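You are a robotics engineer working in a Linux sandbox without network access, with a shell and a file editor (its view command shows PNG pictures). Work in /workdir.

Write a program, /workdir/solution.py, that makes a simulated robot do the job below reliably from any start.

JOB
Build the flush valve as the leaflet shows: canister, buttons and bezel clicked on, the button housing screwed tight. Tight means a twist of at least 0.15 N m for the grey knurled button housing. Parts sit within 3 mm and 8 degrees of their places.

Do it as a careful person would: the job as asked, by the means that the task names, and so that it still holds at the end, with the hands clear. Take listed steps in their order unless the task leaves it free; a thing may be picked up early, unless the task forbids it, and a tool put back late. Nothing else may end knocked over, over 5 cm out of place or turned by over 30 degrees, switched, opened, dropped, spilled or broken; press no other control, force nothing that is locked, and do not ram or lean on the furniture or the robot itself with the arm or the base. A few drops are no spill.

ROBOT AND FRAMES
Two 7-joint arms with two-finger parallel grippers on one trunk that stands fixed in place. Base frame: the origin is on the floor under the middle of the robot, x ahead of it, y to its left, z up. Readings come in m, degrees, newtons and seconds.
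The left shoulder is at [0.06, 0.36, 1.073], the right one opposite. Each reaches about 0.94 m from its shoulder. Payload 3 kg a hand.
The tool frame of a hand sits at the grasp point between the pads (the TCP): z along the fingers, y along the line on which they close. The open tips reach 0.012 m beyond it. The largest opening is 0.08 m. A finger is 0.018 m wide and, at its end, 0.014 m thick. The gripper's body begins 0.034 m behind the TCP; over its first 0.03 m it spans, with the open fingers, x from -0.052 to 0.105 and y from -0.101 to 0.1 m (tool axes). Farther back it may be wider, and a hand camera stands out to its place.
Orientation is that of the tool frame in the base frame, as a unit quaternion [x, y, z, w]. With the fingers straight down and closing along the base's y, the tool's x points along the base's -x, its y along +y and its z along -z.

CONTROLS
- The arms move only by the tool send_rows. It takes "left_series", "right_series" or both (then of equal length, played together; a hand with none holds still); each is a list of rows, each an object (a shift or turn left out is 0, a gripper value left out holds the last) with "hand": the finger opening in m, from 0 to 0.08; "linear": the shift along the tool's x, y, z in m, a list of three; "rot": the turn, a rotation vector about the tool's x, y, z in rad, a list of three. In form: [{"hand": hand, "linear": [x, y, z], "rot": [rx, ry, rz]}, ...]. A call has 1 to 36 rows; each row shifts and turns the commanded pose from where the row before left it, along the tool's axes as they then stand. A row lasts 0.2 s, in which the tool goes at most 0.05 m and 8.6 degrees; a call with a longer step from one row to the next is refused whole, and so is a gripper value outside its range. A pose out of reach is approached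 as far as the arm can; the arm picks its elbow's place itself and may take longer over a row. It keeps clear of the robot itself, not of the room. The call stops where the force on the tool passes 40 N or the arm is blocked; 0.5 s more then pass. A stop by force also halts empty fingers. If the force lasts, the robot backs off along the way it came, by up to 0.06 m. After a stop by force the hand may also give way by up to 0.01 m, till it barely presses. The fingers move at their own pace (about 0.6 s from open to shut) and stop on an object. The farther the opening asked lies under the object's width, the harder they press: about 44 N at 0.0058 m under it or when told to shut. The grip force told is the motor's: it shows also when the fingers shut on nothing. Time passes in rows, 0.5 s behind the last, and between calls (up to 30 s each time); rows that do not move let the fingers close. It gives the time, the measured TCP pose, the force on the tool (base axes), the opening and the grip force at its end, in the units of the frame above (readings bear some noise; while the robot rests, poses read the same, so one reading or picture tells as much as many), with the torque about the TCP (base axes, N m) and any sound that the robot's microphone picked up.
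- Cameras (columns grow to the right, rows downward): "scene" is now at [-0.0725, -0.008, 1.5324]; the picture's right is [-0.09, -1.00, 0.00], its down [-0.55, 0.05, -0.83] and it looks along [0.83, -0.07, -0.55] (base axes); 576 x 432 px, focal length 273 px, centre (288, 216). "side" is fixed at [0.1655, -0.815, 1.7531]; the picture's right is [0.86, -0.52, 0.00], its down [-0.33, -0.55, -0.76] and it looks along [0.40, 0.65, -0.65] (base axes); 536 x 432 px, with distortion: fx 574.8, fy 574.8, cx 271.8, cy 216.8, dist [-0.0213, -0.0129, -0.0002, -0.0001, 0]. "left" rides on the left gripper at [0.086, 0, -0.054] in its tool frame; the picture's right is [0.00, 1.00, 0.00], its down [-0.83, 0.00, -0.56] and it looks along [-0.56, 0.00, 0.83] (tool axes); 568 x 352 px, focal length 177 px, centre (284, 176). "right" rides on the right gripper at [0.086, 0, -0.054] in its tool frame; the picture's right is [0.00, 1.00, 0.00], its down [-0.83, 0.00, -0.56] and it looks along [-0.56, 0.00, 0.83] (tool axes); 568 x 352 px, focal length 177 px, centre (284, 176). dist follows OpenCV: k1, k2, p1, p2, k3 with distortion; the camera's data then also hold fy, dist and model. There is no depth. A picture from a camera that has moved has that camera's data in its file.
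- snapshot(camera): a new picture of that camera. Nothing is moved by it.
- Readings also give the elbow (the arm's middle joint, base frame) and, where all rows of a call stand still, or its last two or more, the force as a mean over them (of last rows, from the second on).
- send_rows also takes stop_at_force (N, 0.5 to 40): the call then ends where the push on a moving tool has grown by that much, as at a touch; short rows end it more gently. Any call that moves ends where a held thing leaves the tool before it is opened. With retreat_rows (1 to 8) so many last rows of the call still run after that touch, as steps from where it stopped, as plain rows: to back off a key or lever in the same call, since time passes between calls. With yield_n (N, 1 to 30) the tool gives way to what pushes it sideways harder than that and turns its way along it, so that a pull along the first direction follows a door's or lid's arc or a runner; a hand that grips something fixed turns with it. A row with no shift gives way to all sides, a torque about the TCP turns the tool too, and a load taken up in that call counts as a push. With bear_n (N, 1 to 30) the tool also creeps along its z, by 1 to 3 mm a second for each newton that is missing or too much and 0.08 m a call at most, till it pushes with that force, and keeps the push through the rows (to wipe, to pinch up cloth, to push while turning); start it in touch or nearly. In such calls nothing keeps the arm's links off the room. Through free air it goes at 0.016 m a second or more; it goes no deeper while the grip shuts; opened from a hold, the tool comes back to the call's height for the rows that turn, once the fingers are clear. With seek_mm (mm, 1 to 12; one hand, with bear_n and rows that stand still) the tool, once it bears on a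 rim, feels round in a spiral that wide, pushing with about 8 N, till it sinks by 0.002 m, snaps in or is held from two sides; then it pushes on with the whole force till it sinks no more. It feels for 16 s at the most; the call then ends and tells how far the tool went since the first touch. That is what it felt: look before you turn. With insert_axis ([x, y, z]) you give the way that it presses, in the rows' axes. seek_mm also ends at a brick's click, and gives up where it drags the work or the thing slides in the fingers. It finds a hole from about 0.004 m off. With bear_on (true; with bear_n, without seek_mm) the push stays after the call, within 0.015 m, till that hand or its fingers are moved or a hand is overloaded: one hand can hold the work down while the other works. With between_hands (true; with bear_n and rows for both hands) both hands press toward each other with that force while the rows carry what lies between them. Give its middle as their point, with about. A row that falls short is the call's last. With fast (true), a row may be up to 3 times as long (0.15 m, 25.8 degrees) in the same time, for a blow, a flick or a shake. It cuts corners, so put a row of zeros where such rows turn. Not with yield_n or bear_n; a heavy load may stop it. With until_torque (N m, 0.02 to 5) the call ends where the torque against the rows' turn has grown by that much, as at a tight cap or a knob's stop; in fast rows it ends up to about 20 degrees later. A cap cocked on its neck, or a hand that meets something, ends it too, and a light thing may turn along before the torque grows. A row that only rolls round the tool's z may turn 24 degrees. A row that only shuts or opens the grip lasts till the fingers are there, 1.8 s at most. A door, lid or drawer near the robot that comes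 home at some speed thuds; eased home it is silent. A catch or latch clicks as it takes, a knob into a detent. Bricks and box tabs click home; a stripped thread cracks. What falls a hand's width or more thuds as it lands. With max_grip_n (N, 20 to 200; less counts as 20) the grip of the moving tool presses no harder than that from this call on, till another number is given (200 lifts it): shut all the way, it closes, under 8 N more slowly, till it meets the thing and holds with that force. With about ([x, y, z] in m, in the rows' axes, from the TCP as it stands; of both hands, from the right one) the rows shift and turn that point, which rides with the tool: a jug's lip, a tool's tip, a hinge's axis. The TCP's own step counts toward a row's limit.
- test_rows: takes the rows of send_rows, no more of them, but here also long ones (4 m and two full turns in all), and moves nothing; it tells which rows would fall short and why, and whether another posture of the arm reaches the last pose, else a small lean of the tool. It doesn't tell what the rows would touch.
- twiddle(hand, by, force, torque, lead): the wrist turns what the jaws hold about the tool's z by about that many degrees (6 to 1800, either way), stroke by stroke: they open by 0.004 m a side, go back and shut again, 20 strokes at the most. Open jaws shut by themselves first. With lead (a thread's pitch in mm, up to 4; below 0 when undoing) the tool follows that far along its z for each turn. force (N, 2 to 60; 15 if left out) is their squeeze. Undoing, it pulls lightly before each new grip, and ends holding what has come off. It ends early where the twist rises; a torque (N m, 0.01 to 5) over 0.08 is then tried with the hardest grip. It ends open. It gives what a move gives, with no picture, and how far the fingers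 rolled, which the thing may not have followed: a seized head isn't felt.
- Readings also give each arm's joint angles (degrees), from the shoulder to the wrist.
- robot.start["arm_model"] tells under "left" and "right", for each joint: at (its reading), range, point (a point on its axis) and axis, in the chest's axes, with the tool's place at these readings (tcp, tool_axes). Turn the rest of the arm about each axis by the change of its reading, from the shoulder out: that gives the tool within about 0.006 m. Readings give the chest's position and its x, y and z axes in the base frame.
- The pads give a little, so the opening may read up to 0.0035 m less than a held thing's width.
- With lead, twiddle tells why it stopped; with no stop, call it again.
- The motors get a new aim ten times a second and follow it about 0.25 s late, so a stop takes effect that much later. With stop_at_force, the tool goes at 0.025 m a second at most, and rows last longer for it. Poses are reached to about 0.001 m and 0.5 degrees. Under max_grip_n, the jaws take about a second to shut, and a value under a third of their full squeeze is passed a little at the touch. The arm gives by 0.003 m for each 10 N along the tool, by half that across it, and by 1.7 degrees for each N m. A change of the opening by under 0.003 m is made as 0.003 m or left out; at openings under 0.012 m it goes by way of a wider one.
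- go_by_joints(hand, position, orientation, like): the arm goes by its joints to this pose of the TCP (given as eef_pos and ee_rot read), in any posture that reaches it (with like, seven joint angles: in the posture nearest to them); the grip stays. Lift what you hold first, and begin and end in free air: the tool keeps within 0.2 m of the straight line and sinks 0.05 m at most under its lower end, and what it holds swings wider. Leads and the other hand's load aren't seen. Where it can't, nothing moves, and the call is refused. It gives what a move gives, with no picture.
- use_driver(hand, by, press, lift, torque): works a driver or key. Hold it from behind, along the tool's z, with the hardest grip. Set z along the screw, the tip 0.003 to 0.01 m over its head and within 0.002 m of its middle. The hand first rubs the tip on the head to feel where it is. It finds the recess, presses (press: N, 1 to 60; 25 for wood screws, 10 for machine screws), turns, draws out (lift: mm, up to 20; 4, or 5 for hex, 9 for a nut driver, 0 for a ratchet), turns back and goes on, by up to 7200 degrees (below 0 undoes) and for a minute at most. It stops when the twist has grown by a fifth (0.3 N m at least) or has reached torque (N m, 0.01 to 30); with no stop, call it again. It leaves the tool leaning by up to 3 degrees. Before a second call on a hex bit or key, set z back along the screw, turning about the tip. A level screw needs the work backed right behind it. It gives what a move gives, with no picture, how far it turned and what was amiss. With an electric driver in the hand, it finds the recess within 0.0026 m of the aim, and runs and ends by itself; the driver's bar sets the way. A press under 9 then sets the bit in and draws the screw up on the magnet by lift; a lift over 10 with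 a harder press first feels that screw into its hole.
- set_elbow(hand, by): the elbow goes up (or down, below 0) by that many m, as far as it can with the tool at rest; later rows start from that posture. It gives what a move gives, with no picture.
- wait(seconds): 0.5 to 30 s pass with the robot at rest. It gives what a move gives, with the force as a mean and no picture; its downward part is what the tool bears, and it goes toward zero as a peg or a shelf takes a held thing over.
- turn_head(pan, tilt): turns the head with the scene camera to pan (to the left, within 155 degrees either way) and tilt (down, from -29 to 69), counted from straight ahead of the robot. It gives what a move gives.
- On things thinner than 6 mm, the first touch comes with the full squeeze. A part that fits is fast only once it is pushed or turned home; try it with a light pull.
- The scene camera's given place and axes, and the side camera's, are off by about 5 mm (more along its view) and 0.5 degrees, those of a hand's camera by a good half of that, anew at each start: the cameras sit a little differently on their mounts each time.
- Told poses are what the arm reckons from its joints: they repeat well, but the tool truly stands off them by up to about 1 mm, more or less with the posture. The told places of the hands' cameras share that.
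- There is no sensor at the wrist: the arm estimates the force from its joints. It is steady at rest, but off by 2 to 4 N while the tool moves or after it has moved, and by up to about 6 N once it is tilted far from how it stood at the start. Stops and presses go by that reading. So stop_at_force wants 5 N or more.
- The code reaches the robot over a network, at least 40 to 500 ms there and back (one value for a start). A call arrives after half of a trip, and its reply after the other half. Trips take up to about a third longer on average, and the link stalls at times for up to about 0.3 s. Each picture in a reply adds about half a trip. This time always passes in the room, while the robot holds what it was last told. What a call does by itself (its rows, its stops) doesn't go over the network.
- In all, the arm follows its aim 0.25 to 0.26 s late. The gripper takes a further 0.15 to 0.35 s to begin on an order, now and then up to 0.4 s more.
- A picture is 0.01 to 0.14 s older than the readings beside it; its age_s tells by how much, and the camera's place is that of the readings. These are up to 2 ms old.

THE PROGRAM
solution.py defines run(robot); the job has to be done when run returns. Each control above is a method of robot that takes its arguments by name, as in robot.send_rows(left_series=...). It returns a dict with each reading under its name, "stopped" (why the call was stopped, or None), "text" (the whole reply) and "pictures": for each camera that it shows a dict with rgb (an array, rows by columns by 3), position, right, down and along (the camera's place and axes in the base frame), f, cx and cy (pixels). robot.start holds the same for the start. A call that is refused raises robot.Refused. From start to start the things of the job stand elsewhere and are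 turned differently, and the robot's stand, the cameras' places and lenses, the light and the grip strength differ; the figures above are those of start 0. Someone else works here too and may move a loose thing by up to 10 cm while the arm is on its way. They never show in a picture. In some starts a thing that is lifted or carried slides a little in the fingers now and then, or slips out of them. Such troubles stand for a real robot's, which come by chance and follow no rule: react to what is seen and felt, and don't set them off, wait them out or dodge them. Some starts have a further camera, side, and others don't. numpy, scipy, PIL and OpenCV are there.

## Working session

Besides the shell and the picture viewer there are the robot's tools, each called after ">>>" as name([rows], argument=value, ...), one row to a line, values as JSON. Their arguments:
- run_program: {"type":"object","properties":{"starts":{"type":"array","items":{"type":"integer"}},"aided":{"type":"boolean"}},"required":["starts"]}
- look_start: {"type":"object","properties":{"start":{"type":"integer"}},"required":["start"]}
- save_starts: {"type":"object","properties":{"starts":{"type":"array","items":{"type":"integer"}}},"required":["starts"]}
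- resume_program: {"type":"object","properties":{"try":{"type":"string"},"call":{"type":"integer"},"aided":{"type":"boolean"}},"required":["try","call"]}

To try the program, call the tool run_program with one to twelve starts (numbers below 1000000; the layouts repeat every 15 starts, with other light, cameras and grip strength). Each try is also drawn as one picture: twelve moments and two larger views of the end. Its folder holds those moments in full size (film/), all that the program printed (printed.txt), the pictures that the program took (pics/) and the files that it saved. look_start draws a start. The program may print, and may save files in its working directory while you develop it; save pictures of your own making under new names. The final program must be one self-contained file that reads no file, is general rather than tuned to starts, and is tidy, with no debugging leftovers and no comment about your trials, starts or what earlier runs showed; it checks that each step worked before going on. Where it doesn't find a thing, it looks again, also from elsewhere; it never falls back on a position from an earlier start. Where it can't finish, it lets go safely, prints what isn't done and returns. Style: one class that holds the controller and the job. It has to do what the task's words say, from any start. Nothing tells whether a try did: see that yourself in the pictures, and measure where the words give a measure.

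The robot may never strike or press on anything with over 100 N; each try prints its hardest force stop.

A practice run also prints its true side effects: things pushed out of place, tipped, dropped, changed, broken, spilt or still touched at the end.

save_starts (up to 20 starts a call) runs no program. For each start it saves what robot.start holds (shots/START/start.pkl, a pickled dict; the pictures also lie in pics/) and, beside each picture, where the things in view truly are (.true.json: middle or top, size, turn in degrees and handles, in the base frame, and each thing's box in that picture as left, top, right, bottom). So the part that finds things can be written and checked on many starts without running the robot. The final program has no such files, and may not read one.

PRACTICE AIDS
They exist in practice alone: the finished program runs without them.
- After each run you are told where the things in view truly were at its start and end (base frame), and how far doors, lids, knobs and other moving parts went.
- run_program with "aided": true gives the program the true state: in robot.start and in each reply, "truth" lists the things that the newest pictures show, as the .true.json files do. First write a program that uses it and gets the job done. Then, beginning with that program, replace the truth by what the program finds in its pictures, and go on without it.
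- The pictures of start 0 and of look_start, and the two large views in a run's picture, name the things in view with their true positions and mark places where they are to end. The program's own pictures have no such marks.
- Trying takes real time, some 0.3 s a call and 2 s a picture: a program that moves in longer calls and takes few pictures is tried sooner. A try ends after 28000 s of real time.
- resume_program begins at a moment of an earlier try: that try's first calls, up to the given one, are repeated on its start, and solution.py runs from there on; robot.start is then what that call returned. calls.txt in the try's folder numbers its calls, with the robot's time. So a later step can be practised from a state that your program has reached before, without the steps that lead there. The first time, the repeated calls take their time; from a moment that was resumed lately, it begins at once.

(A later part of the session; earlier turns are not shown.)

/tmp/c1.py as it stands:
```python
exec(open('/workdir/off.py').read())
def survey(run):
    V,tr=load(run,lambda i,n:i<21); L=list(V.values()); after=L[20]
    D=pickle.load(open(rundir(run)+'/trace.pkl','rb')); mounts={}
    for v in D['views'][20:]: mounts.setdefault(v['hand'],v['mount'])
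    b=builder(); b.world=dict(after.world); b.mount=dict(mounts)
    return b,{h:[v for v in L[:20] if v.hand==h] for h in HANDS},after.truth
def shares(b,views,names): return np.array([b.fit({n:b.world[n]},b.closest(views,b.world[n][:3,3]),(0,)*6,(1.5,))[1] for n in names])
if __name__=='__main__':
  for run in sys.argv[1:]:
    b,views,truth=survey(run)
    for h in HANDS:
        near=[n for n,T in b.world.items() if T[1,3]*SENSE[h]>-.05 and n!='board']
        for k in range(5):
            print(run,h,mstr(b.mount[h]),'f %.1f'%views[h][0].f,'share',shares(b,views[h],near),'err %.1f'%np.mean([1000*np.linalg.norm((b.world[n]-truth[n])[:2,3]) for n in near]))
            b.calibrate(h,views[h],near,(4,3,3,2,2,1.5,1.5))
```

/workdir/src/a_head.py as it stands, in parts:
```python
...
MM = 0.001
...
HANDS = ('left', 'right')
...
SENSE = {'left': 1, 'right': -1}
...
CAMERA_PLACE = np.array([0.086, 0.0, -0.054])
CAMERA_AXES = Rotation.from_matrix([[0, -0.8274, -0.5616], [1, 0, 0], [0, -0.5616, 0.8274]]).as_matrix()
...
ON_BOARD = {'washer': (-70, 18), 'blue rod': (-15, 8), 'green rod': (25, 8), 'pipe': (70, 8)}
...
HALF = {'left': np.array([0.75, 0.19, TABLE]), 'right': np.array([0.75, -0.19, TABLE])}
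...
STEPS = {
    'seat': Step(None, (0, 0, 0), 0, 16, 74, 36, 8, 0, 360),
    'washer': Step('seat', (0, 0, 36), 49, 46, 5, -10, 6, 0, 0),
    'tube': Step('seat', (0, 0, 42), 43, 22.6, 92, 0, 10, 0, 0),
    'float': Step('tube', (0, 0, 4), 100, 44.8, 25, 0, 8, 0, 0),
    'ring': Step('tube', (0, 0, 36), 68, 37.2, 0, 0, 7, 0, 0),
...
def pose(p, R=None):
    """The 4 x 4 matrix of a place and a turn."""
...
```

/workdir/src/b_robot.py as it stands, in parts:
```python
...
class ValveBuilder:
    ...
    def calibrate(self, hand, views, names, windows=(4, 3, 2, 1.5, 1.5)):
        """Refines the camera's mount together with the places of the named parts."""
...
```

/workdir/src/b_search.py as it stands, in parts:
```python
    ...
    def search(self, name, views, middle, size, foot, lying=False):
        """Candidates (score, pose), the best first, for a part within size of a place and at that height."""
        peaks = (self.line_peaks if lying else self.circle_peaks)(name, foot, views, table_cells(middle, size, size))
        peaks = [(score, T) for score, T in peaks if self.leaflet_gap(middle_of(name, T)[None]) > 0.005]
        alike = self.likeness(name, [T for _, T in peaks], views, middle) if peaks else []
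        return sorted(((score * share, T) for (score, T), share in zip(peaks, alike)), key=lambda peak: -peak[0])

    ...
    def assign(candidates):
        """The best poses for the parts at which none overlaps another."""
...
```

```bash
cd /workdir && cat > /tmp/c2.py <<'EOF'
exec(open('/tmp/c1.py').read().split("if __name__")[0])
for d in sorted(glob.glob('runs/05[01]*')+glob.glob('runs/033*')):
    b,views,truth=survey(d); o=d[5:]
    for h in HANDS:
        near=[n for n,T in b.world.items() if T[1,3]*SENSE[h]>-.05 and n!='board']
        m0=b.mount[h].copy(); s0=shares(b,views[h],near).mean(); t=time.process_time()
        for k in range(3): b.calibrate(h,views[h],near,(4,3,3,2,2,1.5,1.5))
        o+=' | %s %s %.2f -> %s %.2f %.1fs'%(h[0],np.round((m0[:3,3]-CAMERA_PLACE)*1000,1),s0,np.round((b.mount[h]-m0)[:3,3]*1000,1),shares(b,views[h],near).mean(),time.process_time()-t)
    print(o,flush=True)
EOF
time python /tmp/c2.py
```

```text
033_start158 | l [ 1.9  2.2 -2.4] 0.79 -> [-0.1  0.   0.1] 0.80 3.7s | r [ 1.4 -2.6 -1.4] 0.70 -> [ 0.   0.  -0.1] 0.72 3.1s
033_start160 | l [-1.5  0.8  2.8] 0.85 -> [-0. -0. -0.] 0.86 3.7s | r [ 1.2  0.1 -3.1] 0.83 -> [ 0. -0.  0.] 0.84 3.1s
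033_start164 | l [-2.9 -1.1  0.5] 0.80 -> [-0. -0. -0.] 0.83 3.4s | r [-0.9  1.9  2.6] 0.67 -> [-0.1 -0.1 -0.1] 0.71 3.1s
033_start167 | l [-0.3  1.   1.1] 0.83 -> [0.  0.1 0.1] 0.90 3.7s | r [ 3.7 -2.1 -4.8] 0.80 -> [ 0.  -0.1 -0. ] 0.85 3.1s
033_start168 | l [ 3.  -0.  -4.7] 0.72 -> [-0.1  0.1  0.1] 0.74 3.5s | r [-0.8  3.9 -1.2] 0.80 -> [ 0.  0. -0.] 0.84 3.6s
033_start169 | l [ 1.9 -0.7  0.6] 0.81 -> [0.1 0.1 0.1] 0.91 5.1s | r [-1.9  1.7  1.9] 0.77 -> [ 0.1  0.  -0. ] 0.83 4.2s
033_start170 | l [-0.7  2.1 -2.6] 0.85 -> [-0.1 -0.   0. ] 0.85 5.0s | r [ 0.   1.7 -1. ] 0.79 -> [0. 0. 0.] 0.78 4.2s
033_start171 | l [ 1.8  0.7 -0.8] 0.90 -> [-0. -0.  0.] 0.93 5.0s | r [ 4.7  2.  -7.2] 0.82 -> [-0. -0.  0.] 0.85 3.9s
033_start172 | l [ 4.8  4.2 -5.2] 0.85 -> [ 0.  -0.1  0. ] 0.88 4.8s | r [-0.4  0.2 -2.3] 0.81 -> [ 0. -0. -0.] 0.83 4.3s
033_start173 | l [ 4.9 -0.8 -4.6] 0.87 -> [-0.  0. -0.] 0.87 5.2s | r [ 5.2  0.1 -3.2] 0.83 -> [0.1 0.  0.1] 0.84 4.2s
033_start174 | l [-0.5  2.8 -0.9] 0.89 -> [-0.   0.   0.1] 0.89 5.0s | r [-0.7 -0.9  3.3] 0.83 -> [ 0.  0. -0.] 0.83 4.0s
033_start175 | l [-0.8  3.3 -1.6] 0.89 -> [0. 0. 0.] 0.90 5.1s | r [0.6 1.1 0.5] 0.76 -> [ 0. -0.  0.] 0.78 4.4s
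050_start176 | l [-1.8  0.1 -0.3] 0.75 -> [ 0.  -0.2  0.1] 0.77 4.5s | r [2.  0.5 2.3] 0.80 -> [ 0. -0. -0.] 0.82 3.1s
050_start177 | l [-2.2  0.6 -4. ] 0.68 -> [0.2 0.  0. ] 0.72 3.4s | r [ 1.1  1.3 -5.1] 0.77 -> [0.1 0.1 0.1] 0.79 2.9s
050_start178 | l [ 0.1 -2.2  0.1] 0.85 -> [-0. -0.  0.] 0.91 3.7s | r [ 1.   3.7 -3.9] 0.85 -> [-0.  0.  0.] 0.89 3.1s
050_start179 | l [-3.2  1.6  1. ] 0.85 -> [ 0. -0.  0.] 0.89 3.4s | r [-1.  -0.7  1.1] 0.82 -> [0. 0. 0.] 0.85 3.1s
050_start180 | l [-4.7 -0.4 -2.3] 0.70 -> [-1.   0.2 -0.3] 0.75 3.7s | r [-1.5 -2.6 -6. ] 0.84 -> [0.1 0.  0. ] 0.85 3.1s
050_start181 | l [ 2.5  0.5 -4.1] 0.82 -> [ 0.  0. -0.] 0.83 3.5s | r [-1.1  0.6 -0.3] 0.84 -> [0. 0. 0.] 0.84 3.0s
050_start182 | l [-1.2 -0.4  3.9] 0.83 -> [-0.1 -0.1  0.1] 0.87 3.7s | r [ 3.6  0.7 -4.6] 0.81 -> [ 0.   0.  -0.1] 0.84 3.3s
050_start183 | l [ 2.5 -0.4  4.3] 0.76 -> [0.  0.1 0. ] 0.80 3.7s | r [-3.7 -2.3  3.1] 0.84 -> [ 0. -0. -0.] 0.87 3.3s
050_start184 | l [ 2.2 -3.3 -3.9] 0.81 -> [0. 0. 0.] 0.87 3.9s | r [ 0.7 -1.4 -6.4] 0.76 -> [0.1 0.1 0. ] 0.82 3.2s
050_start185 | l [ 4.  -0.3 -1.4] 0.91 -> [ 0.  -0.   0.1] 0.92 3.8s | r [-0.4  0.9 -4.8] 0.84 -> [ 0. -0.  0.] 0.85 2.9s
050_start186 | l [-2.2  5.4  3.6] 0.88 -> [ 0.  -0.1  0.1] 0.90 3.5s | r [ 1.1 -3.1 -0.3] 0.78 -> [ 0.  0. -0.] 0.80 2.9s
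050_start187 | l [ 0.2  1.  -0.6] 0.76 -> [ 0.  -0.1  0.2] 0.78 3.3s | r [ 2.1  0.9 -3.9] 0.82 -> [ 0.  0. -0.] 0.84 3.0s
051_start184 | l [ 2.1 -3.3 -4.1] 0.81 -> [0.  0.  0.1] 0.86 3.5s | r [ 0.6 -1.2 -6.4] 0.78 -> [0.1 0.1 0. ] 0.83 3.0s
051_start188 | l [ 0.5 -0.3  1. ] 0.86 -> [ 0. -0.  0.] 0.88 3.5s | r [-1.5  1.   3.5] 0.82 -> [-0. -0. -0.] 0.85 2.9s
051_start189 | l [ 0.3 -0.1 -3.3] 0.83 -> [ 0.  -0.   0.1] 0.84 3.4s | r [-2.8 -1.6  4.8] 0.82 -> [-0. -0. -0.] 0.87 2.9s
051_start190 | l [ 0.2  0.8 -0.1] 0.79 -> [ 0.  -0.1  0.1] 0.82 3.6s | r [ 1.1 -1.5 -4.9] 0.81 -> [ 0. -0.  0.] 0.84 3.0s
051_start191 | l [ 2.1 -0.8 -0.9] 0.89 -> [-0.  0.  0.] 0.91 3.5s | r [-0.7 -2.4 -4.9] 0.81 -> [-0.   0.   0.1] 0.87 2.9s
051_start192 | l [ 1.5  0.6 -0.1] 0.33 -> [ 5.3 -1.8  2. ] 0.81 3.4s | r [ 2.2 -0.4 -0. ] 0.83 -> [ 0.1 -0.1  0.2] 0.86 3.0s
051_start193 | l [-1.1  0.6  2.2] 0.84 -> [ 0. -0.  0.] 0.91 3.6s | r [-0.4 -1.1 -1.4] 0.80 -> [-0.  -0.1 -0. ] 0.86 3.1s
051_start194 | l [ 1.4 -0.7  0.4] 0.83 -> [ 0. -0.  0.] 0.87 3.4s | r [-0.4  3.   3.5] 0.81 -> [0. 0. 0.] 0.87 3.0s
051_start195 | l [-1.3 -0.8  2.3] 0.79 -> [ 0. -0.  0.] 0.85 3.6s | r [ 3.  -1.7 -0.4] 0.78 -> [0.1 0.1 0. ] 0.80 3.3s
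051_start196 | l [ 0.6  0.8 -5.5] 0.86 -> [-0.  0.  0.] 0.87 4.5s | r [-0.9  0.2 -0.5] 0.76 -> [ 0.1 -0.   0. ] 0.78 4.0s
051_start197 | l [-0.2  0.2  1.6] 0.86 -> [0.1 0.  0. ] 0.92 5.0s | r [-0.3  0.4  0.1] 0.75 -> [-0.  -0.1 -0.1] 0.78 4.0s
051_start198 | l [ 1.4 -2.3 -2.6] 0.80 -> [ 0.1 -0.1  0. ] 0.82 5.0s | r [-1.8  0.7  2.6] 0.83 -> [-0.1  0.  -0.1] 0.85 4.0s
real	4m49.376s
user	4m48.882s
sys	0m0.526s
```

```bash
cd /workdir && cat > /tmp/c3.py <<'EOF'
exec(open('/tmp/c1.py').read().split("if __name__")[0])
rng=np.random.default_rng(int(sys.argv[1]))
runs=sorted(glob.glob('runs/05[01]*')); rng.shuffle(runs)
def rounds(b,views,h,plan):
    for windows in plan:
        names=[n for n in STEPS if n in near]
        C={n:b.search(n,views,HALF[h],.29,ON_BOARD.get(n,(0,0))[1]*MM) for n in names}
        b.world=b.assign(C); b.calibrate(h,views,list(b.world),windows)
for d in runs[:7]:
    b,views,truth=survey(d); h=HANDS[rng.integers(2)]
    near=[n for n,T in b.world.items() if T[1,3]*SENSE[h]>-.05 and n!='board']
    for k in range(3): b.calibrate(h,views[h],near,(4,3,3,2,2,1.5,1.5))
    good=b.mount[h].copy(); a=rng.uniform(0,6.3); off=np.r_[np.cos(a)*rng.uniform(7,11),np.sin(a)*rng.uniform(5,8),rng.normal(0,4)]
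    o='%s %s %s'%(d[5:],h[0],off)
    for plan in ([(8,8,6,6,4,4,3,2),(4,3,3,2,2,1.5,1.5)],[(12,)*4+(8,)*4+(6,)*4+(4,)*4+(3,2),(4,)*4+(3,)*4+(2,2,1.5,1.5)]):
        b.mount[h]=pose(good[:3,3]+off*MM,CAMERA_AXES); t=time.process_time(); rounds(b,views[h],h,plan)
        o+=' | %s %.2f n%d %.0fs'%(np.round((b.mount[h]-good)[:3,3]*1000,1),shares(b,views[h],list(b.world)).mean(),len(b.world),time.process_time()-t)
    print(o,flush=True)
EOF
(OMP_NUM_THREADS=1 python /tmp/c3.py 1 > /tmp/o1.txt 2>&1 & OMP_NUM_THREADS=1 python /tmp/c3.py 2 > /tmp/o2.txt 2>&1; wait); cat /tmp/o1.txt /tmp/o2.txt
```

```text
050_start177 r [-2.93  5.09 -1.17] | [-0.   0.  -0.1] 0.76 n8 11s | [-0.1 -0.  -0.1] 0.75 n8 15s
051_start196 r [-0.82  5.82  5.18] | [-0.   0.3 -0. ] 0.74 n8 9s | [-0.  0. -0.] 0.77 n8 11s
050_start183 l [10.79 -0.75 -0.7 ] | [ 8.8 -0.5  0.7] 0.27 n7 10s | [ 4.9 -1.3  0.4] 0.36 n7 12s
051_start192 r [5.77 5.55 8.47] | [8.4 5.2 2.2] 0.39 n7 9s | [ 8.3  6.4 -0.5] 0.41 n7 9s
051_start191 l [-7.14 -4.84  2.59] | [-0.  0. -0.] 0.90 n7 10s | [ 0. -0. -0.] 0.91 n7 14s
051_start198 l [-8.68 -0.97  0.44] | [-6.2 -0.7 -0.4] 0.32 n7 10s | [-0.  0.  0.] 0.82 n7 16s
051_start197 l [ 5.74 -4.57 -3.78] | [-0.  0. -0.] 0.92 n7 13s | [ 0. -0.  0.] 0.92 n7 14s
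051_start197 l [ 9.56 -1.16 -3.57] | [ 5.5 -3.9 -2.1] 0.44 n7 13s | [ 0. -0.  0.] 0.92 n7 17s
051_start195 r [-5.17  6.3   1.64] | [-2.4  2.4 -0.1] 0.42 n8 8s | [-0. -0. -0.] 0.79 n8 11s
051_start194 r [ 7.96 -3.15 -6.92] | [ 3.3 -0.5 -2.6] 0.51 n8 8s | [ 0. -0. -0.] 0.87 n8 9s
051_start189 l [6.17 4.68 4.31] | [8.1 2.  0.9] 0.30 n7 11s | [-0.1 -0.  -0.1] 0.83 n7 12s
051_start191 l [-5.24 -5.2   3.47] | [ 0. -0. -0.] 0.91 n7 10s | [ 0. -0. -0.] 0.91 n7 14s
050_start183 r [ 5.76 -5.78  7.21] | [ 7.  -5.6  1.1] 0.35 n7 8s | [ 5.1 -2.3  0.8] 0.38 n7 13s
050_start182 l [-9.77  0.02 -0.94] | [-9.4 -1.3 -0.7] 0.36 n7 13s | [-3.6  0.1 -0.5] 0.41 n7 13s
```

```bash
cd /workdir && ls && wc -l src/*.py && cat src/a_head.py
```

```text
__pycache__
base.py
e1.py
e2.py
e3.py
e4.py
exp.sh
final.py
final_v1.py
final_v2.py
kin.py
last.sh
lay.py
leaflets.pkl
m1.py
m2.py
meas.py
mk.sh
mont.py
o1.py
o10.py
o2.py
o3.py
o4.py
o5.py
o6.py
o7.py
o8.py
o9.py
off.py
pics
rep.py
runs
shots
sm.py
solution.py
src
src_v1
src_v2
src_v3
src_v4
src_v5
src_v6
start0
val5.pkl
   413 src/a_head.py
   311 src/b_robot.py
   237 src/b_search.py
   598 src/c_job.py
    88 src/dev.py
     8 src/x1.py
    11 src/x2.py
    12 src/x3.py
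    24 src/x4.py
     9 src/x5.py
    19 src/x6.py
    27 src/x7.py
    39 src/x8.py
     4 src/z_run.py
  1800 total
"""Builds the dual flush valve of the leaflet with two arms and their hand cameras."""
from collections import namedtuple
from contextlib import suppress
from functools import lru_cache
from itertools import product
from types import SimpleNamespace

import cv2
import numpy as np
from scipy.spatial.transform import Rotation

MM = 0.001
TABLE = 0.74
UP = np.array([0.0, 0.0, 1.0])
HANDS = ('left', 'right')

# The robot. SENSE is the sign of the last joint's turn when the hand turns left.
SHOULDER = {'left': np.array([0.06, 0.36, 1.073]), 'right': np.array([0.06, -0.36, 1.073])}
SENSE = {'left': 1, 'right': -1}
UPPER_ARM, FOREARM, FOREARM_SKEW, WRIST_BACK, WRIST_SIDE = 0.3265, 0.3925, 0.211, 0.207, 0.088
FINGERS_DOWN = np.diag([-1.0, 1.0, -1.0])
CAMERA_PLACE = np.array([0.086, 0.0, -0.054])
CAMERA_AXES = Rotation.from_matrix([[0, -0.8274, -0.5616], [1, 0, 0], [0, -0.5616, 0.8274]]).as_matrix()

# Parts as upright cylinders in mm: x, y, radius (below 0: a bore), foot, top, and the edges
# that show well in a picture (t: top rim, b: bottom rim, s: the two sides).
SHAPES = {
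    'seat': [(0, 0, 46.3, 0, 11.5, 't'), (0, 0, 31.2, 11, 35.3, 'ts'), (0, 0, 7.9, 35, 83, 'ts'),
             (0, 0, 6.1, 83, 84.8, 't'), (58, 0, 19, 0, 50.7, 'ts'), (58, 0, -15.6, 20, 50.7, 't')],
    'washer': [(0, 0, 23, 0, 6, 'tb'), (0, 0, -9, 0, 6, 't')],
    'tube': [(0, 0, 23.3, 0, 3.5, 'tb'), (0, 0, 11.3, 3.5, 104, 'ts'), (0, 0, -9, 0, 104, '')],
    'float': [(0, 0, 22.5, 0, 31.5, 'tsb'), (0, 0, -12.4, 0, 31.5, 't')],
    'ring': [(0, 0, 18.8, 0, 9.5, 't'), (0, 0, -12.8, 0, 9.5, 't')],
    'canister': [(0, 0, 28.8, 0, 85, 'tsb'), (0, 0, 16.5, 85, 111.5, 'ts'), (0, 0, -12.3, 0, 111.5, 't')],
    'pipe': [(0, 0, 15, 0, 125, 'tsb'), (0, 0, -11.5, 0, 125, 't')],
    'brace': [(-29, 0, 22.6, 0, 10, 't'), (29, 0, 22.6, 0, 10, 't'), (-15, 0, 22.5, 0, 10, ''),
              (0, 0, 22.5, 0, 10, ''), (15, 0, 22.5, 0, 10, ''), (-29, 0, -16.9, 0, 10, 't'),
              (29, 0, -16.9, 0, 10, 't')],
    'housing': [(0, 0, 27.4, 0, 24, 'sb'), (0, 0, 24, 24, 40, 'ts'), (-9.5, 0, -6.8, 25, 40, 't'),
                (13.5, 0, -5.3, 25, 40, 't'), (0, 0, -17, 0, 11, '')],
    'green rod': [(0, 0, 4.7, 0, 30, 'ts')],
    'blue rod': [(0, 0, 6.2, 0, 30, 'ts')],
    'small button': [(0, 0, 8.0, 0, 17.3, 't'), (0, 0, 3, 17, 18, 't')],
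    'large button': [(0, 0, 11.4, 0, 17.3, 't'), (0, 0, 4.5, 17, 18, 't')],
    'bezel': [(0, 0, 27.2, 0, 33, 't'), (-9.5, 0, -12.3, 0, 33, 't'), (13.5, 0, -9, 0, 33, 't'),
              (0, 0, -24.3, 0, 15.5, '')],
    'board': [(x, 0, 30, 0, 8, '') for x in range(-75, 76, 25)]
             + [(-70, 0, 6, 8, 28, ''), (-15, 0, 10, 8, 18, ''), (25, 0, 8, 8, 18, ''), (70, 0, 11, 8, 35, '')],
}
CYLINDERS = {name: np.array([c[:5] for c in shape], float) * MM for name, shape in SHAPES.items()}

# Colours against the table's: the logs of red over green, of blue over green and of the brightness.
COLOURS = {
    'seat': (-0.07, 0.11, 0.1), 'washer': (1.43, -0.16, -1.3), 'tube': (-0.05, 0.11, -1.5),
    'float': (0.03, -1.36, -0.25), 'ring': (-0.07, 0.12, -0.1), 'canister': (-0.75, 0.85, -1.05),
    'pipe': (-0.06, 0.11, 0.1), 'brace': (0.59, -0.85, -0.55), 'housing': (-0.1, 0.19, 0.05),
    'green rod': (-0.85, -0.7, -1.2), 'blue rod': (-0.65, 0.85, -1.05), 'small button': (-0.09, 0.1, -0.1),
    'large button': (-0.08, 0.16, 0.0), 'bezel': (-0.08, 0.11, -0.3),
}
# The parts that come on the board: how far along it, and how high they stand (mm).
ON_BOARD = {'washer': (-70, 18), 'blue rod': (-15, 8), 'green rod': (25, 8), 'pipe': (70, 8)}
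# How far the top end dips, in degrees, when a part lies on its side.
DIPS = {'tube': 6.8, 'housing': 11}
CELL = 0.002
# A lead to a lost thing: its score, where it points, and the poses that it gives.
Lead = namedtuple('Lead', 'score place poses')
LIKELY, SURE = 0.52, 0.66
HALF = {'left': np.array([0.75, 0.19, TABLE]), 'right': np.array([0.75, -0.19, TABLE])}

# The steps of the leaflet, in mm, N and degrees. mate: the part that takes it; place: its foot on that
# part; entry: how far above that place it first meets something; width, grip: the pads' distance and
# least height on it; floor: how far the fingertips may go down; push: the force for threading it on;
# click: the force that clicks it home; symmetry: the turn after which it fits again (0: any).
Step = namedtuple('Step', 'mate place entry width grip floor push click symmetry')
STEPS = {
    'seat': Step(None, (0, 0, 0), 0, 16, 74, 36, 8, 0, 360),
    'washer': Step('seat', (0, 0, 36), 49, 46, 5, -10, 6, 0, 0),
    'tube': Step('seat', (0, 0, 42), 43, 22.6, 92, 0, 10, 0, 0),
    'float': Step('tube', (0, 0, 4), 100, 44.8, 25, 0, 8, 0, 0),
    'ring': Step('tube', (0, 0, 36), 68, 37.2, 0, 0, 7, 0, 0),
    'canister': Step('seat', (0, 0, 36), 110, 33, 102, 85, 12, 28, 0),
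    'pipe': Step('seat', (58, 0, 22), 28, 30, 114, 0, 12, 0, 0),
    'brace': Step('canister', (29, 0, 85), 27, 45, 0, 0, 8, 0, 180),
    'housing': Step('canister', (0, 0, 101), 11, 48, 0, 23, 10, 0, 360),
    'green rod': Step('housing', (13.5, 0, 24), 16, 9.5, 29, 0, 8, 0, 0),
    'blue rod': Step('housing', (-9.5, 0, 24), 16, 12.5, 29, 0, 8, 0, 0),
    'small button': Step('housing', (13.5, 0, 45), 9, 16.5, 0, 0, 11, 14, 0),
    'large button': Step('housing', (-9.5, 0, 45), 9, 24, 0, 0, 11, 14, 0),
    'bezel': Step('housing', (0, 0, 24.5), 38.5, 54.5, 24, 0, 9, 18, 360),
}
PLAY = 0.012
# The brace is taken across its middle or by the wall at one end: where along it, the width, and the hand's headings.
BRACE_HOLDS = [(0, 45, 0, 180), (-47.5, 8.3, 90, 180), (47.5, 8.3, 90, 180)]
# The housing's thread: the turn until it seats and how far it sinks by that, the rise of the twist that counts
# as tight, and how far the hand turns on while the clamped brace is dragged round against the pipe.
THREAD_TURN, THREAD_LENGTH, TIGHT, BRACE_DRAG = 733, 0.006, 0.4, 13
NUDGES = [r * MM * np.array([np.cos(a), np.sin(a), 0]) for r, count in ((0, 1), (0.7, 4), (1.4, 6))
          for a in np.arange(count) * 2 * np.pi / count + r]


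def pose(p, R=None):
    """The 4 x 4 matrix of a place and a turn."""
    T = np.eye(4)
    T[:3, 3] = p
    if R is not None:
        T[:3, :3] = R
    return T


def apply(T, points):
    return np.asarray(points) @ T[:3, :3].T + T[:3, 3]


def invert(T):
    return pose(-T[:3, :3].T @ T[:3, 3], T[:3, :3].T)


def shifted(T, by):
    return pose(T[:3, 3] + by, T[:3, :3])


def turn(rotvec):
    return Rotation.from_rotvec(rotvec).as_matrix()


def yawed(degrees):
    return turn(UP * np.radians(degrees))


def yaw_of(T):
    return np.degrees(np.arctan2(T[1, 0], T[0, 0]))


def tilt_of(T):
    return np.degrees(np.arccos(np.clip(T[2, 2], -1, 1)))


def heading_along(T):
    """Where the top end of a lying part points."""
    return np.degrees(np.arctan2(T[1, 2], T[0, 2]))


def toppled(T):
    return tilt_of(T) > 45


def askew(T):
    return tilt_of(T) > 5


def leaning(name, T):
    return askew(T) and abs(abs(tilt_of(T) - 90) - DIPS.get(name, 0)) > 8


def spun(things, about, degrees):
    """The things' poses, turned about the upright through a point."""
    return {name: pose(about, yawed(degrees)) @ shifted(T, -about) for name, T in things.items()}


def difference(A, B):
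    """How far two poses are apart, a radian counting as 0.1 m."""
    return np.linalg.norm((A - B)[:3, 3]) + 0.1 * Rotation.from_matrix(A[:3, :3] @ B[:3, :3].T).magnitude()


def wrap(degrees, period=360):
    return (degrees + period / 2) % period - period / 2


def hand_axes(heading, pitch=0.0):
    """Fingers down, the camera looking along the heading, the tips leaning that way by pitch."""
    return yawed(heading) @ turn([0, -np.radians(pitch), 0]) @ FINGERS_DOWN


def bearing(hand, p):
    return np.degrees(np.arctan2(p[1] - SHOULDER[hand][1], p[0] - SHOULDER[hand][0]))


def lean_of(T):
    """The least turn that takes the fingers from straight down to where they point, as a rotation vector."""
    axis = np.cross(T[:3, 2], UP)
    return axis / (np.linalg.norm(axis) + 1e-9) * np.radians(180 - tilt_of(T))


def wrist_roll(hand, T):
    """About what the last joint would read at this tool pose without the lean."""
    across = turn(-lean_of(T)) @ T[:3, 1]
    return wrap(SENSE[hand] * (np.degrees(np.arctan2(-across[0], across[1])) - bearing(hand, T[:3, 3])) + 45) - 45


def heading_of(hand, T):
    """The hand's heading, counted the way round that the last joint permits."""
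    return bearing(hand, T[:3, 3]) + SENSE[hand] * wrist_roll(hand, T)


def upright(hand, p, heading, symmetry=360):
    """The tool pose at p with the fingers down, as near to that heading as the last joint permits."""
    roll = wrap(wrist_roll(hand, pose(p, hand_axes(heading))) + 45, symmetry) - 45
    return pose(p, hand_axes(bearing(hand, p) + SENSE[hand] * np.clip(roll, -190, 100)))


def nearest_hand(p):
    """The left hand if it reaches p with ease, else the nearer one."""
    return min(HANDS, key=lambda hand: max(np.linalg.norm((p - SHOULDER[hand])[:2]), 0.77))


def posture(hand, T):
    """With the elbow up: how far the arm could still stretch, the wrist's place and its three joint angles."""
    fingers = T[:3, 2]
    flange = T[:3, 3] - WRIST_BACK * fingers
    forearm = flange - SHOULDER[hand]
    for _ in range(3):
        side = forearm - (forearm @ fingers) * fingers
        side /= np.linalg.norm(side) + 1e-9
        wrist = flange - WRIST_SIDE * side
        span = np.linalg.norm(wrist - SHOULDER[hand])
        bend = np.arccos(min((FOREARM ** 2 + span ** 2 - UPPER_ARM ** 2) / (2 * FOREARM * span), 1))
        dip = np.arcsin((SHOULDER[hand] - wrist)[2] / span) + bend + FOREARM_SKEW
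        out, across, _ = yawed(bearing(hand, wrist)).T
        forearm = np.cos(dip) * out - np.sin(dip) * UP
    hinge = np.cross(side, fingers)
    angles = np.degrees([np.arctan2(np.cross(across, hinge) @ forearm, across @ hinge), np.arccos(forearm @ fingers),
                         SENSE[hand] * np.arctan2(np.cross(T[:3, 1], hinge) @ fingers, T[:3, 1] @ hinge)])
    return SimpleNamespace(spare=UPPER_ARM + FOREARM - span, wrist=wrist, twist=abs(angles[0]), bend=angles[1],
                           roll=wrap(angles[2] + 45) - 45)


def spare_reach(hand, T):
    return posture(hand, T).spare


def within_reach(hand, T):
    """The pose, drawn toward the shoulder if the arm would be stretched out there."""
    arm = posture(hand, T)
    inward = (SHOULDER[hand] - arm.wrist) * [1, 1, 0]
    return shifted(T, inward / np.linalg.norm(inward) * max(0.005 - arm.spare, 0))


def grid(xs, ys, zs):
    return np.stack(np.meshgrid(xs, ys, zs), -1).reshape(-1, 3)


def table_cells(middle, depth, width):
    """A map of points on the table, reaching that far from the middle along x and y."""
    xs, ys = middle[0] + np.arange(-depth, depth, CELL), middle[1] + np.arange(-width, width, CELL)
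    return grid(xs, ys, [TABLE]).reshape(len(ys), len(xs), 3)


def gripper_points(opening):
    """Points on the fingers, the body and the camera, in the tool frame."""
    finger = np.vstack([grid([-9, -3, 3, 9], [0, 7, 14], [12, 3, -6]),
                        grid([-10.5, 0, 10.5], [2, 11, 20], [-15]),
                        grid([-10.5, 0, 10.5], [2, 14, 26], [-26])]) * MM + [0, opening / 2, 0]
    body = np.vstack([grid(np.linspace(-52, 36, 9), np.linspace(-101, 101, 19), [-34]),
                      grid([-52, 36], np.linspace(-101, 101, 11), [-55, -80, -105]),
                      grid(np.linspace(47, 105, 6), np.linspace(-30, 30, 6), [-34]),
                      grid([105], np.linspace(-30, 30, 5), [-50, -65, -80]),
                      grid([-60, 60], [-45, 0, 45], [-130, -170, -210])]) * MM
    return np.vstack([finger, finger * [1, -1, 1], body])


def inside_gripper(points, opening):
    x, y, z = np.abs(points[..., 0]), np.abs(points[..., 1]) - opening / 2, points[..., 2]
    finger = (x < 0.0115) & (z < 0.0135) & (y > -0.002) & (y < 0.016 + 0.3 * (0.012 - z))
    return finger | ((z < -0.032) & (x < 0.03))


def middle_of(name, T):
    return apply(T, UP * height_of(name) / 2)


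def lowest(name, T):
    return apply(T, hull_points(name))[:, 2].min()


def lying_pose(name, p, heading):
    """A part that lies on its side with its middle over p, its top end pointing along the heading."""
    R = yawed(heading) @ turn([0, np.radians(90 + DIPS.get(name, 0)), 0])
    return pose(p - R[:, 2] * [1, 1, 0] * height_of(name) / 2 - UP * lowest(name, pose(np.zeros(3), R)), R)


def jolted(name, T, dice):
    """The pose shifted and turned about the part's foot or middle by chance, and brought down again."""
    shift, *swing = dice.choice([(2, 4, 4), (4, 10, 10), (6, 25, 25), (3, 0, 15), (3, 0, 90)])
    pivot = apply(T, UP * height_of(name) * dice.choice([0, 0.5, 0.5]))
    jolt = pose(pivot + dice.normal(0, shift * MM, 3), turn(dice.normal(0, np.radians(swing)[[0, 0, 1]])))
    moved = jolt @ shifted(T, -pivot)
    return shifted(moved, UP * (dice.choice([max(lowest(name, T), TABLE), TABLE]) - lowest(name, moved)))


def apart(name, T, things):
    """Whether a part could be there without overlapping any of the things."""
    p = middle_of(name, T)[:2]
    return all(np.linalg.norm(middle_of(other, W)[:2] - p) > 0.8 * (CYLINDERS[name][0, 2] + CYLINDERS[other][0, 2])
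               and np.linalg.norm(apply(W, CYLINDERS[other][:, :3] * [1, 1, 0])[:, :2] - p, axis=1).min() > 0.015
               for other, W in things.items() if other not in (name, 'board'))


def touches(name, points, margin):
    """Whether any of the points, given in the part's frame, comes within the margin of its outside."""
    return any(np.any((np.hypot(points[:, 0] - x, points[:, 1] - y) < r + margin)
                      & (points[:, 2] > foot - margin) & (points[:, 2] < top + margin))
               for x, y, r, foot, top in CYLINDERS[name])


def inside_part(name, points):
    """Which points, given in the part's frame, lie in its material."""
    solid = np.zeros(points.shape[:-1], bool)
    for x, y, r, foot, top in CYLINDERS[name]:
        within = (points[..., 0] - x) ** 2 + (points[..., 1] - y) ** 2 < (r - 0.15 * MM) ** 2
        slack = 0.05 * MM if r < 0 else -0.05 * MM
        within &= (points[..., 2] > foot - abs(slack)) & (points[..., 2] < top + slack)
        solid = solid | within if r > 0 else solid & ~within
    return solid


def height_of(name):
    return CYLINDERS[name][:, 4].max()


def radius_of(name):
    c = CYLINDERS[name]
    return (np.hypot(c[:, 0], c[:, 1]) + c[:, 2]).max()


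@lru_cache
def hull_points(name):
    """Points on the rims of a part, in its frame."""
    a = np.radians(np.arange(0, 360, 30))
    return np.vstack([np.c_[x + r * np.cos(a), y + r * np.sin(a), np.full(12, z)]
                      for x, y, r, foot, top in CYLINDERS[name] if r > 0 for z in (foot, top)])


@lru_cache
def core_points(name):
    """Points spread through the upper half of a part's material, in its frame."""
    across = np.linspace(-1, 1, 25) * radius_of(name)
    points = grid(across, across, np.linspace(0.5, 0.95, 4) * height_of(name))
    points = points[inside_part(name, points)]
    return points[np.linspace(0, len(points) - 1, 80).astype(int)]


def outline(name, eye, every):
    """Points and tangents of a part's clear edges, or of every edge, as seen from eye, all in the part's frame."""
    points, tangents, outside = [], [], []
    for (x, y, r, foot, top), (*_, edges) in zip(CYLINDERS[name], SHAPES[name]):
        edges = 'tb' + 's' * int(r > 0) if every else edges
        count = int(np.clip(abs(r) / MM * 3.5, 20, 64))
        a = (np.arange(count) + 0.3) * 2 * np.pi / count
        rings = [(a, np.full(count, z), dz) for z, dz, e in ((foot, 1, 'b'), (top, -1, 't')) if e in edges]
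        away = np.hypot(eye[0] - x, eye[1] - y)
        if 's' in edges and away > 1.05 * r:
            z = np.linspace(foot, top, int(np.clip((top - foot) / MM / 2, 8, 30)) + 2)[1:-1]
            toward = np.arctan2(eye[1] - y, eye[0] - x)
            rings += [(np.full(len(z), toward + side * np.arccos(r / away)), z, 0) for side in (-1, 1)]
        for a, z, dz in rings:
            radial = np.c_[np.cos(a), np.sin(a), 0 * a]
            points.append(np.c_[x + 0 * z, y + 0 * z, z] + abs(r) * radial)
            tangents.append(np.cross(UP, radial) if dz else np.tile(UP, (len(z), 1)))
            outside.append(points[-1] + (np.sign(r) * radial + dz * UP) * 0.3 * MM)
    real = ~inside_part(name, np.vstack(outside))
    return np.vstack(points)[real], np.vstack(tangents)[real]


def edge_offsets(image, pixels, normals, window):
    """How far along each normal the best edge within the window lies, and its contrast."""
    s = np.arange(-window - 1, window + 1.01, 0.25)
    along = normals[:, ::-1] * [1, -1]
    profile = 0
    for side in (-1, 0, 1):
        at = (pixels[:, None] + normals[:, None] * s[:, None] + side * along[:, None]).astype(np.float32)
        profile = profile + cv2.remap(image, at[..., 0], at[..., 1], cv2.INTER_CUBIC) / 3
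    slope, s = np.linalg.norm(profile[:, 4:] - profile[:, :-4], axis=2), s[2:-2]
    peaks = slope[:, 1:-1] * ((slope[:, 1:-1] >= slope[:, :-2]) & (slope[:, 1:-1] > slope[:, 2:]))
    i = np.arange(len(pixels))
    j = (np.sqrt(peaks) * np.exp(-(s[1:-1] / window) ** 2)).argmax(1) + 1
    a, b, c = slope[i, j - 1], slope[i, j], slope[i, j + 1]
    return s[j] + np.clip(0.125 * (a - c) / np.minimum(a - 2 * b + c, -1e-6), -0.25, 0.25), peaks[i, j - 1]


def edge_strength(image):
    """Near 1 on a clear edge and near 0 on a plain surface."""
    slope = sum(cv2.Sobel(image, -1, *order) ** 2 for order in ((1, 0), (0, 1))).sum(2) / 64
    return slope / (slope + 36)


def ring_support(field, radius):
    """For each cell of an edge field: how well edges follow a circle round it, and how much of that is seen."""
    cells = int(radius / CELL) + 3
    x, y = np.meshgrid(*[np.arange(-cells, cells + 1)] * 2)
    ring = np.exp(-(np.hypot(x, y) - radius / CELL) ** 2)
    angle = 2 * np.arctan2(y, x)
    cosine, sine, seen = (cv2.filter2D(layer, -1, np.float32(ring * wave / ring.sum()))
                          for layer, wave in zip(field, (np.cos(angle), np.sin(angle), 1)))
    return cosine + sine, seen


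def side_view(name, heading):
    """A filter for the outline of a lying part from above: positive on its ends, negative on its sides."""
    cells = int(np.hypot(height_of(name) / 2, radius_of(name)) / CELL) + 4
    x, y = np.meshgrid(*[np.arange(-cells, cells + 1) * CELL] * 2)
    along, across = np.moveaxis(np.stack([x, y], -1) @ yawed(heading)[:2, :2], -1, 0)
    along, across, lines = along + height_of(name) / 2, np.abs(across), 0
    for _, _, r, foot, top in CYLINDERS[name][CYLINDERS[name][:, 2] > 0]:
        lines = lines - np.exp(-((across - 1.06 * r) / (CELL + 0.05 * r)) ** 2) * ((along > foot) & (along < top))
        lines = lines + sum(np.exp(-((along - end) / (CELL + 0.1 * r)) ** 2) for end in (foot, top)) * (across < r) / 2
    return np.float32(lines / np.abs(lines).sum())


def peaks_of(scores, count):
    """The best local peaks in a stack of score maps, as (score, layer, row, column)."""
    best = cv2.GaussianBlur(scores.max(0), (0, 0), 1)
    cells = np.argwhere((best == cv2.dilate(best, np.ones((7, 7)))) & (best > 0.1))
    return sorted(((best[i, j], scores[:, i, j].argmax(), i, j) for i, j in cells), reverse=True)[:count]
```

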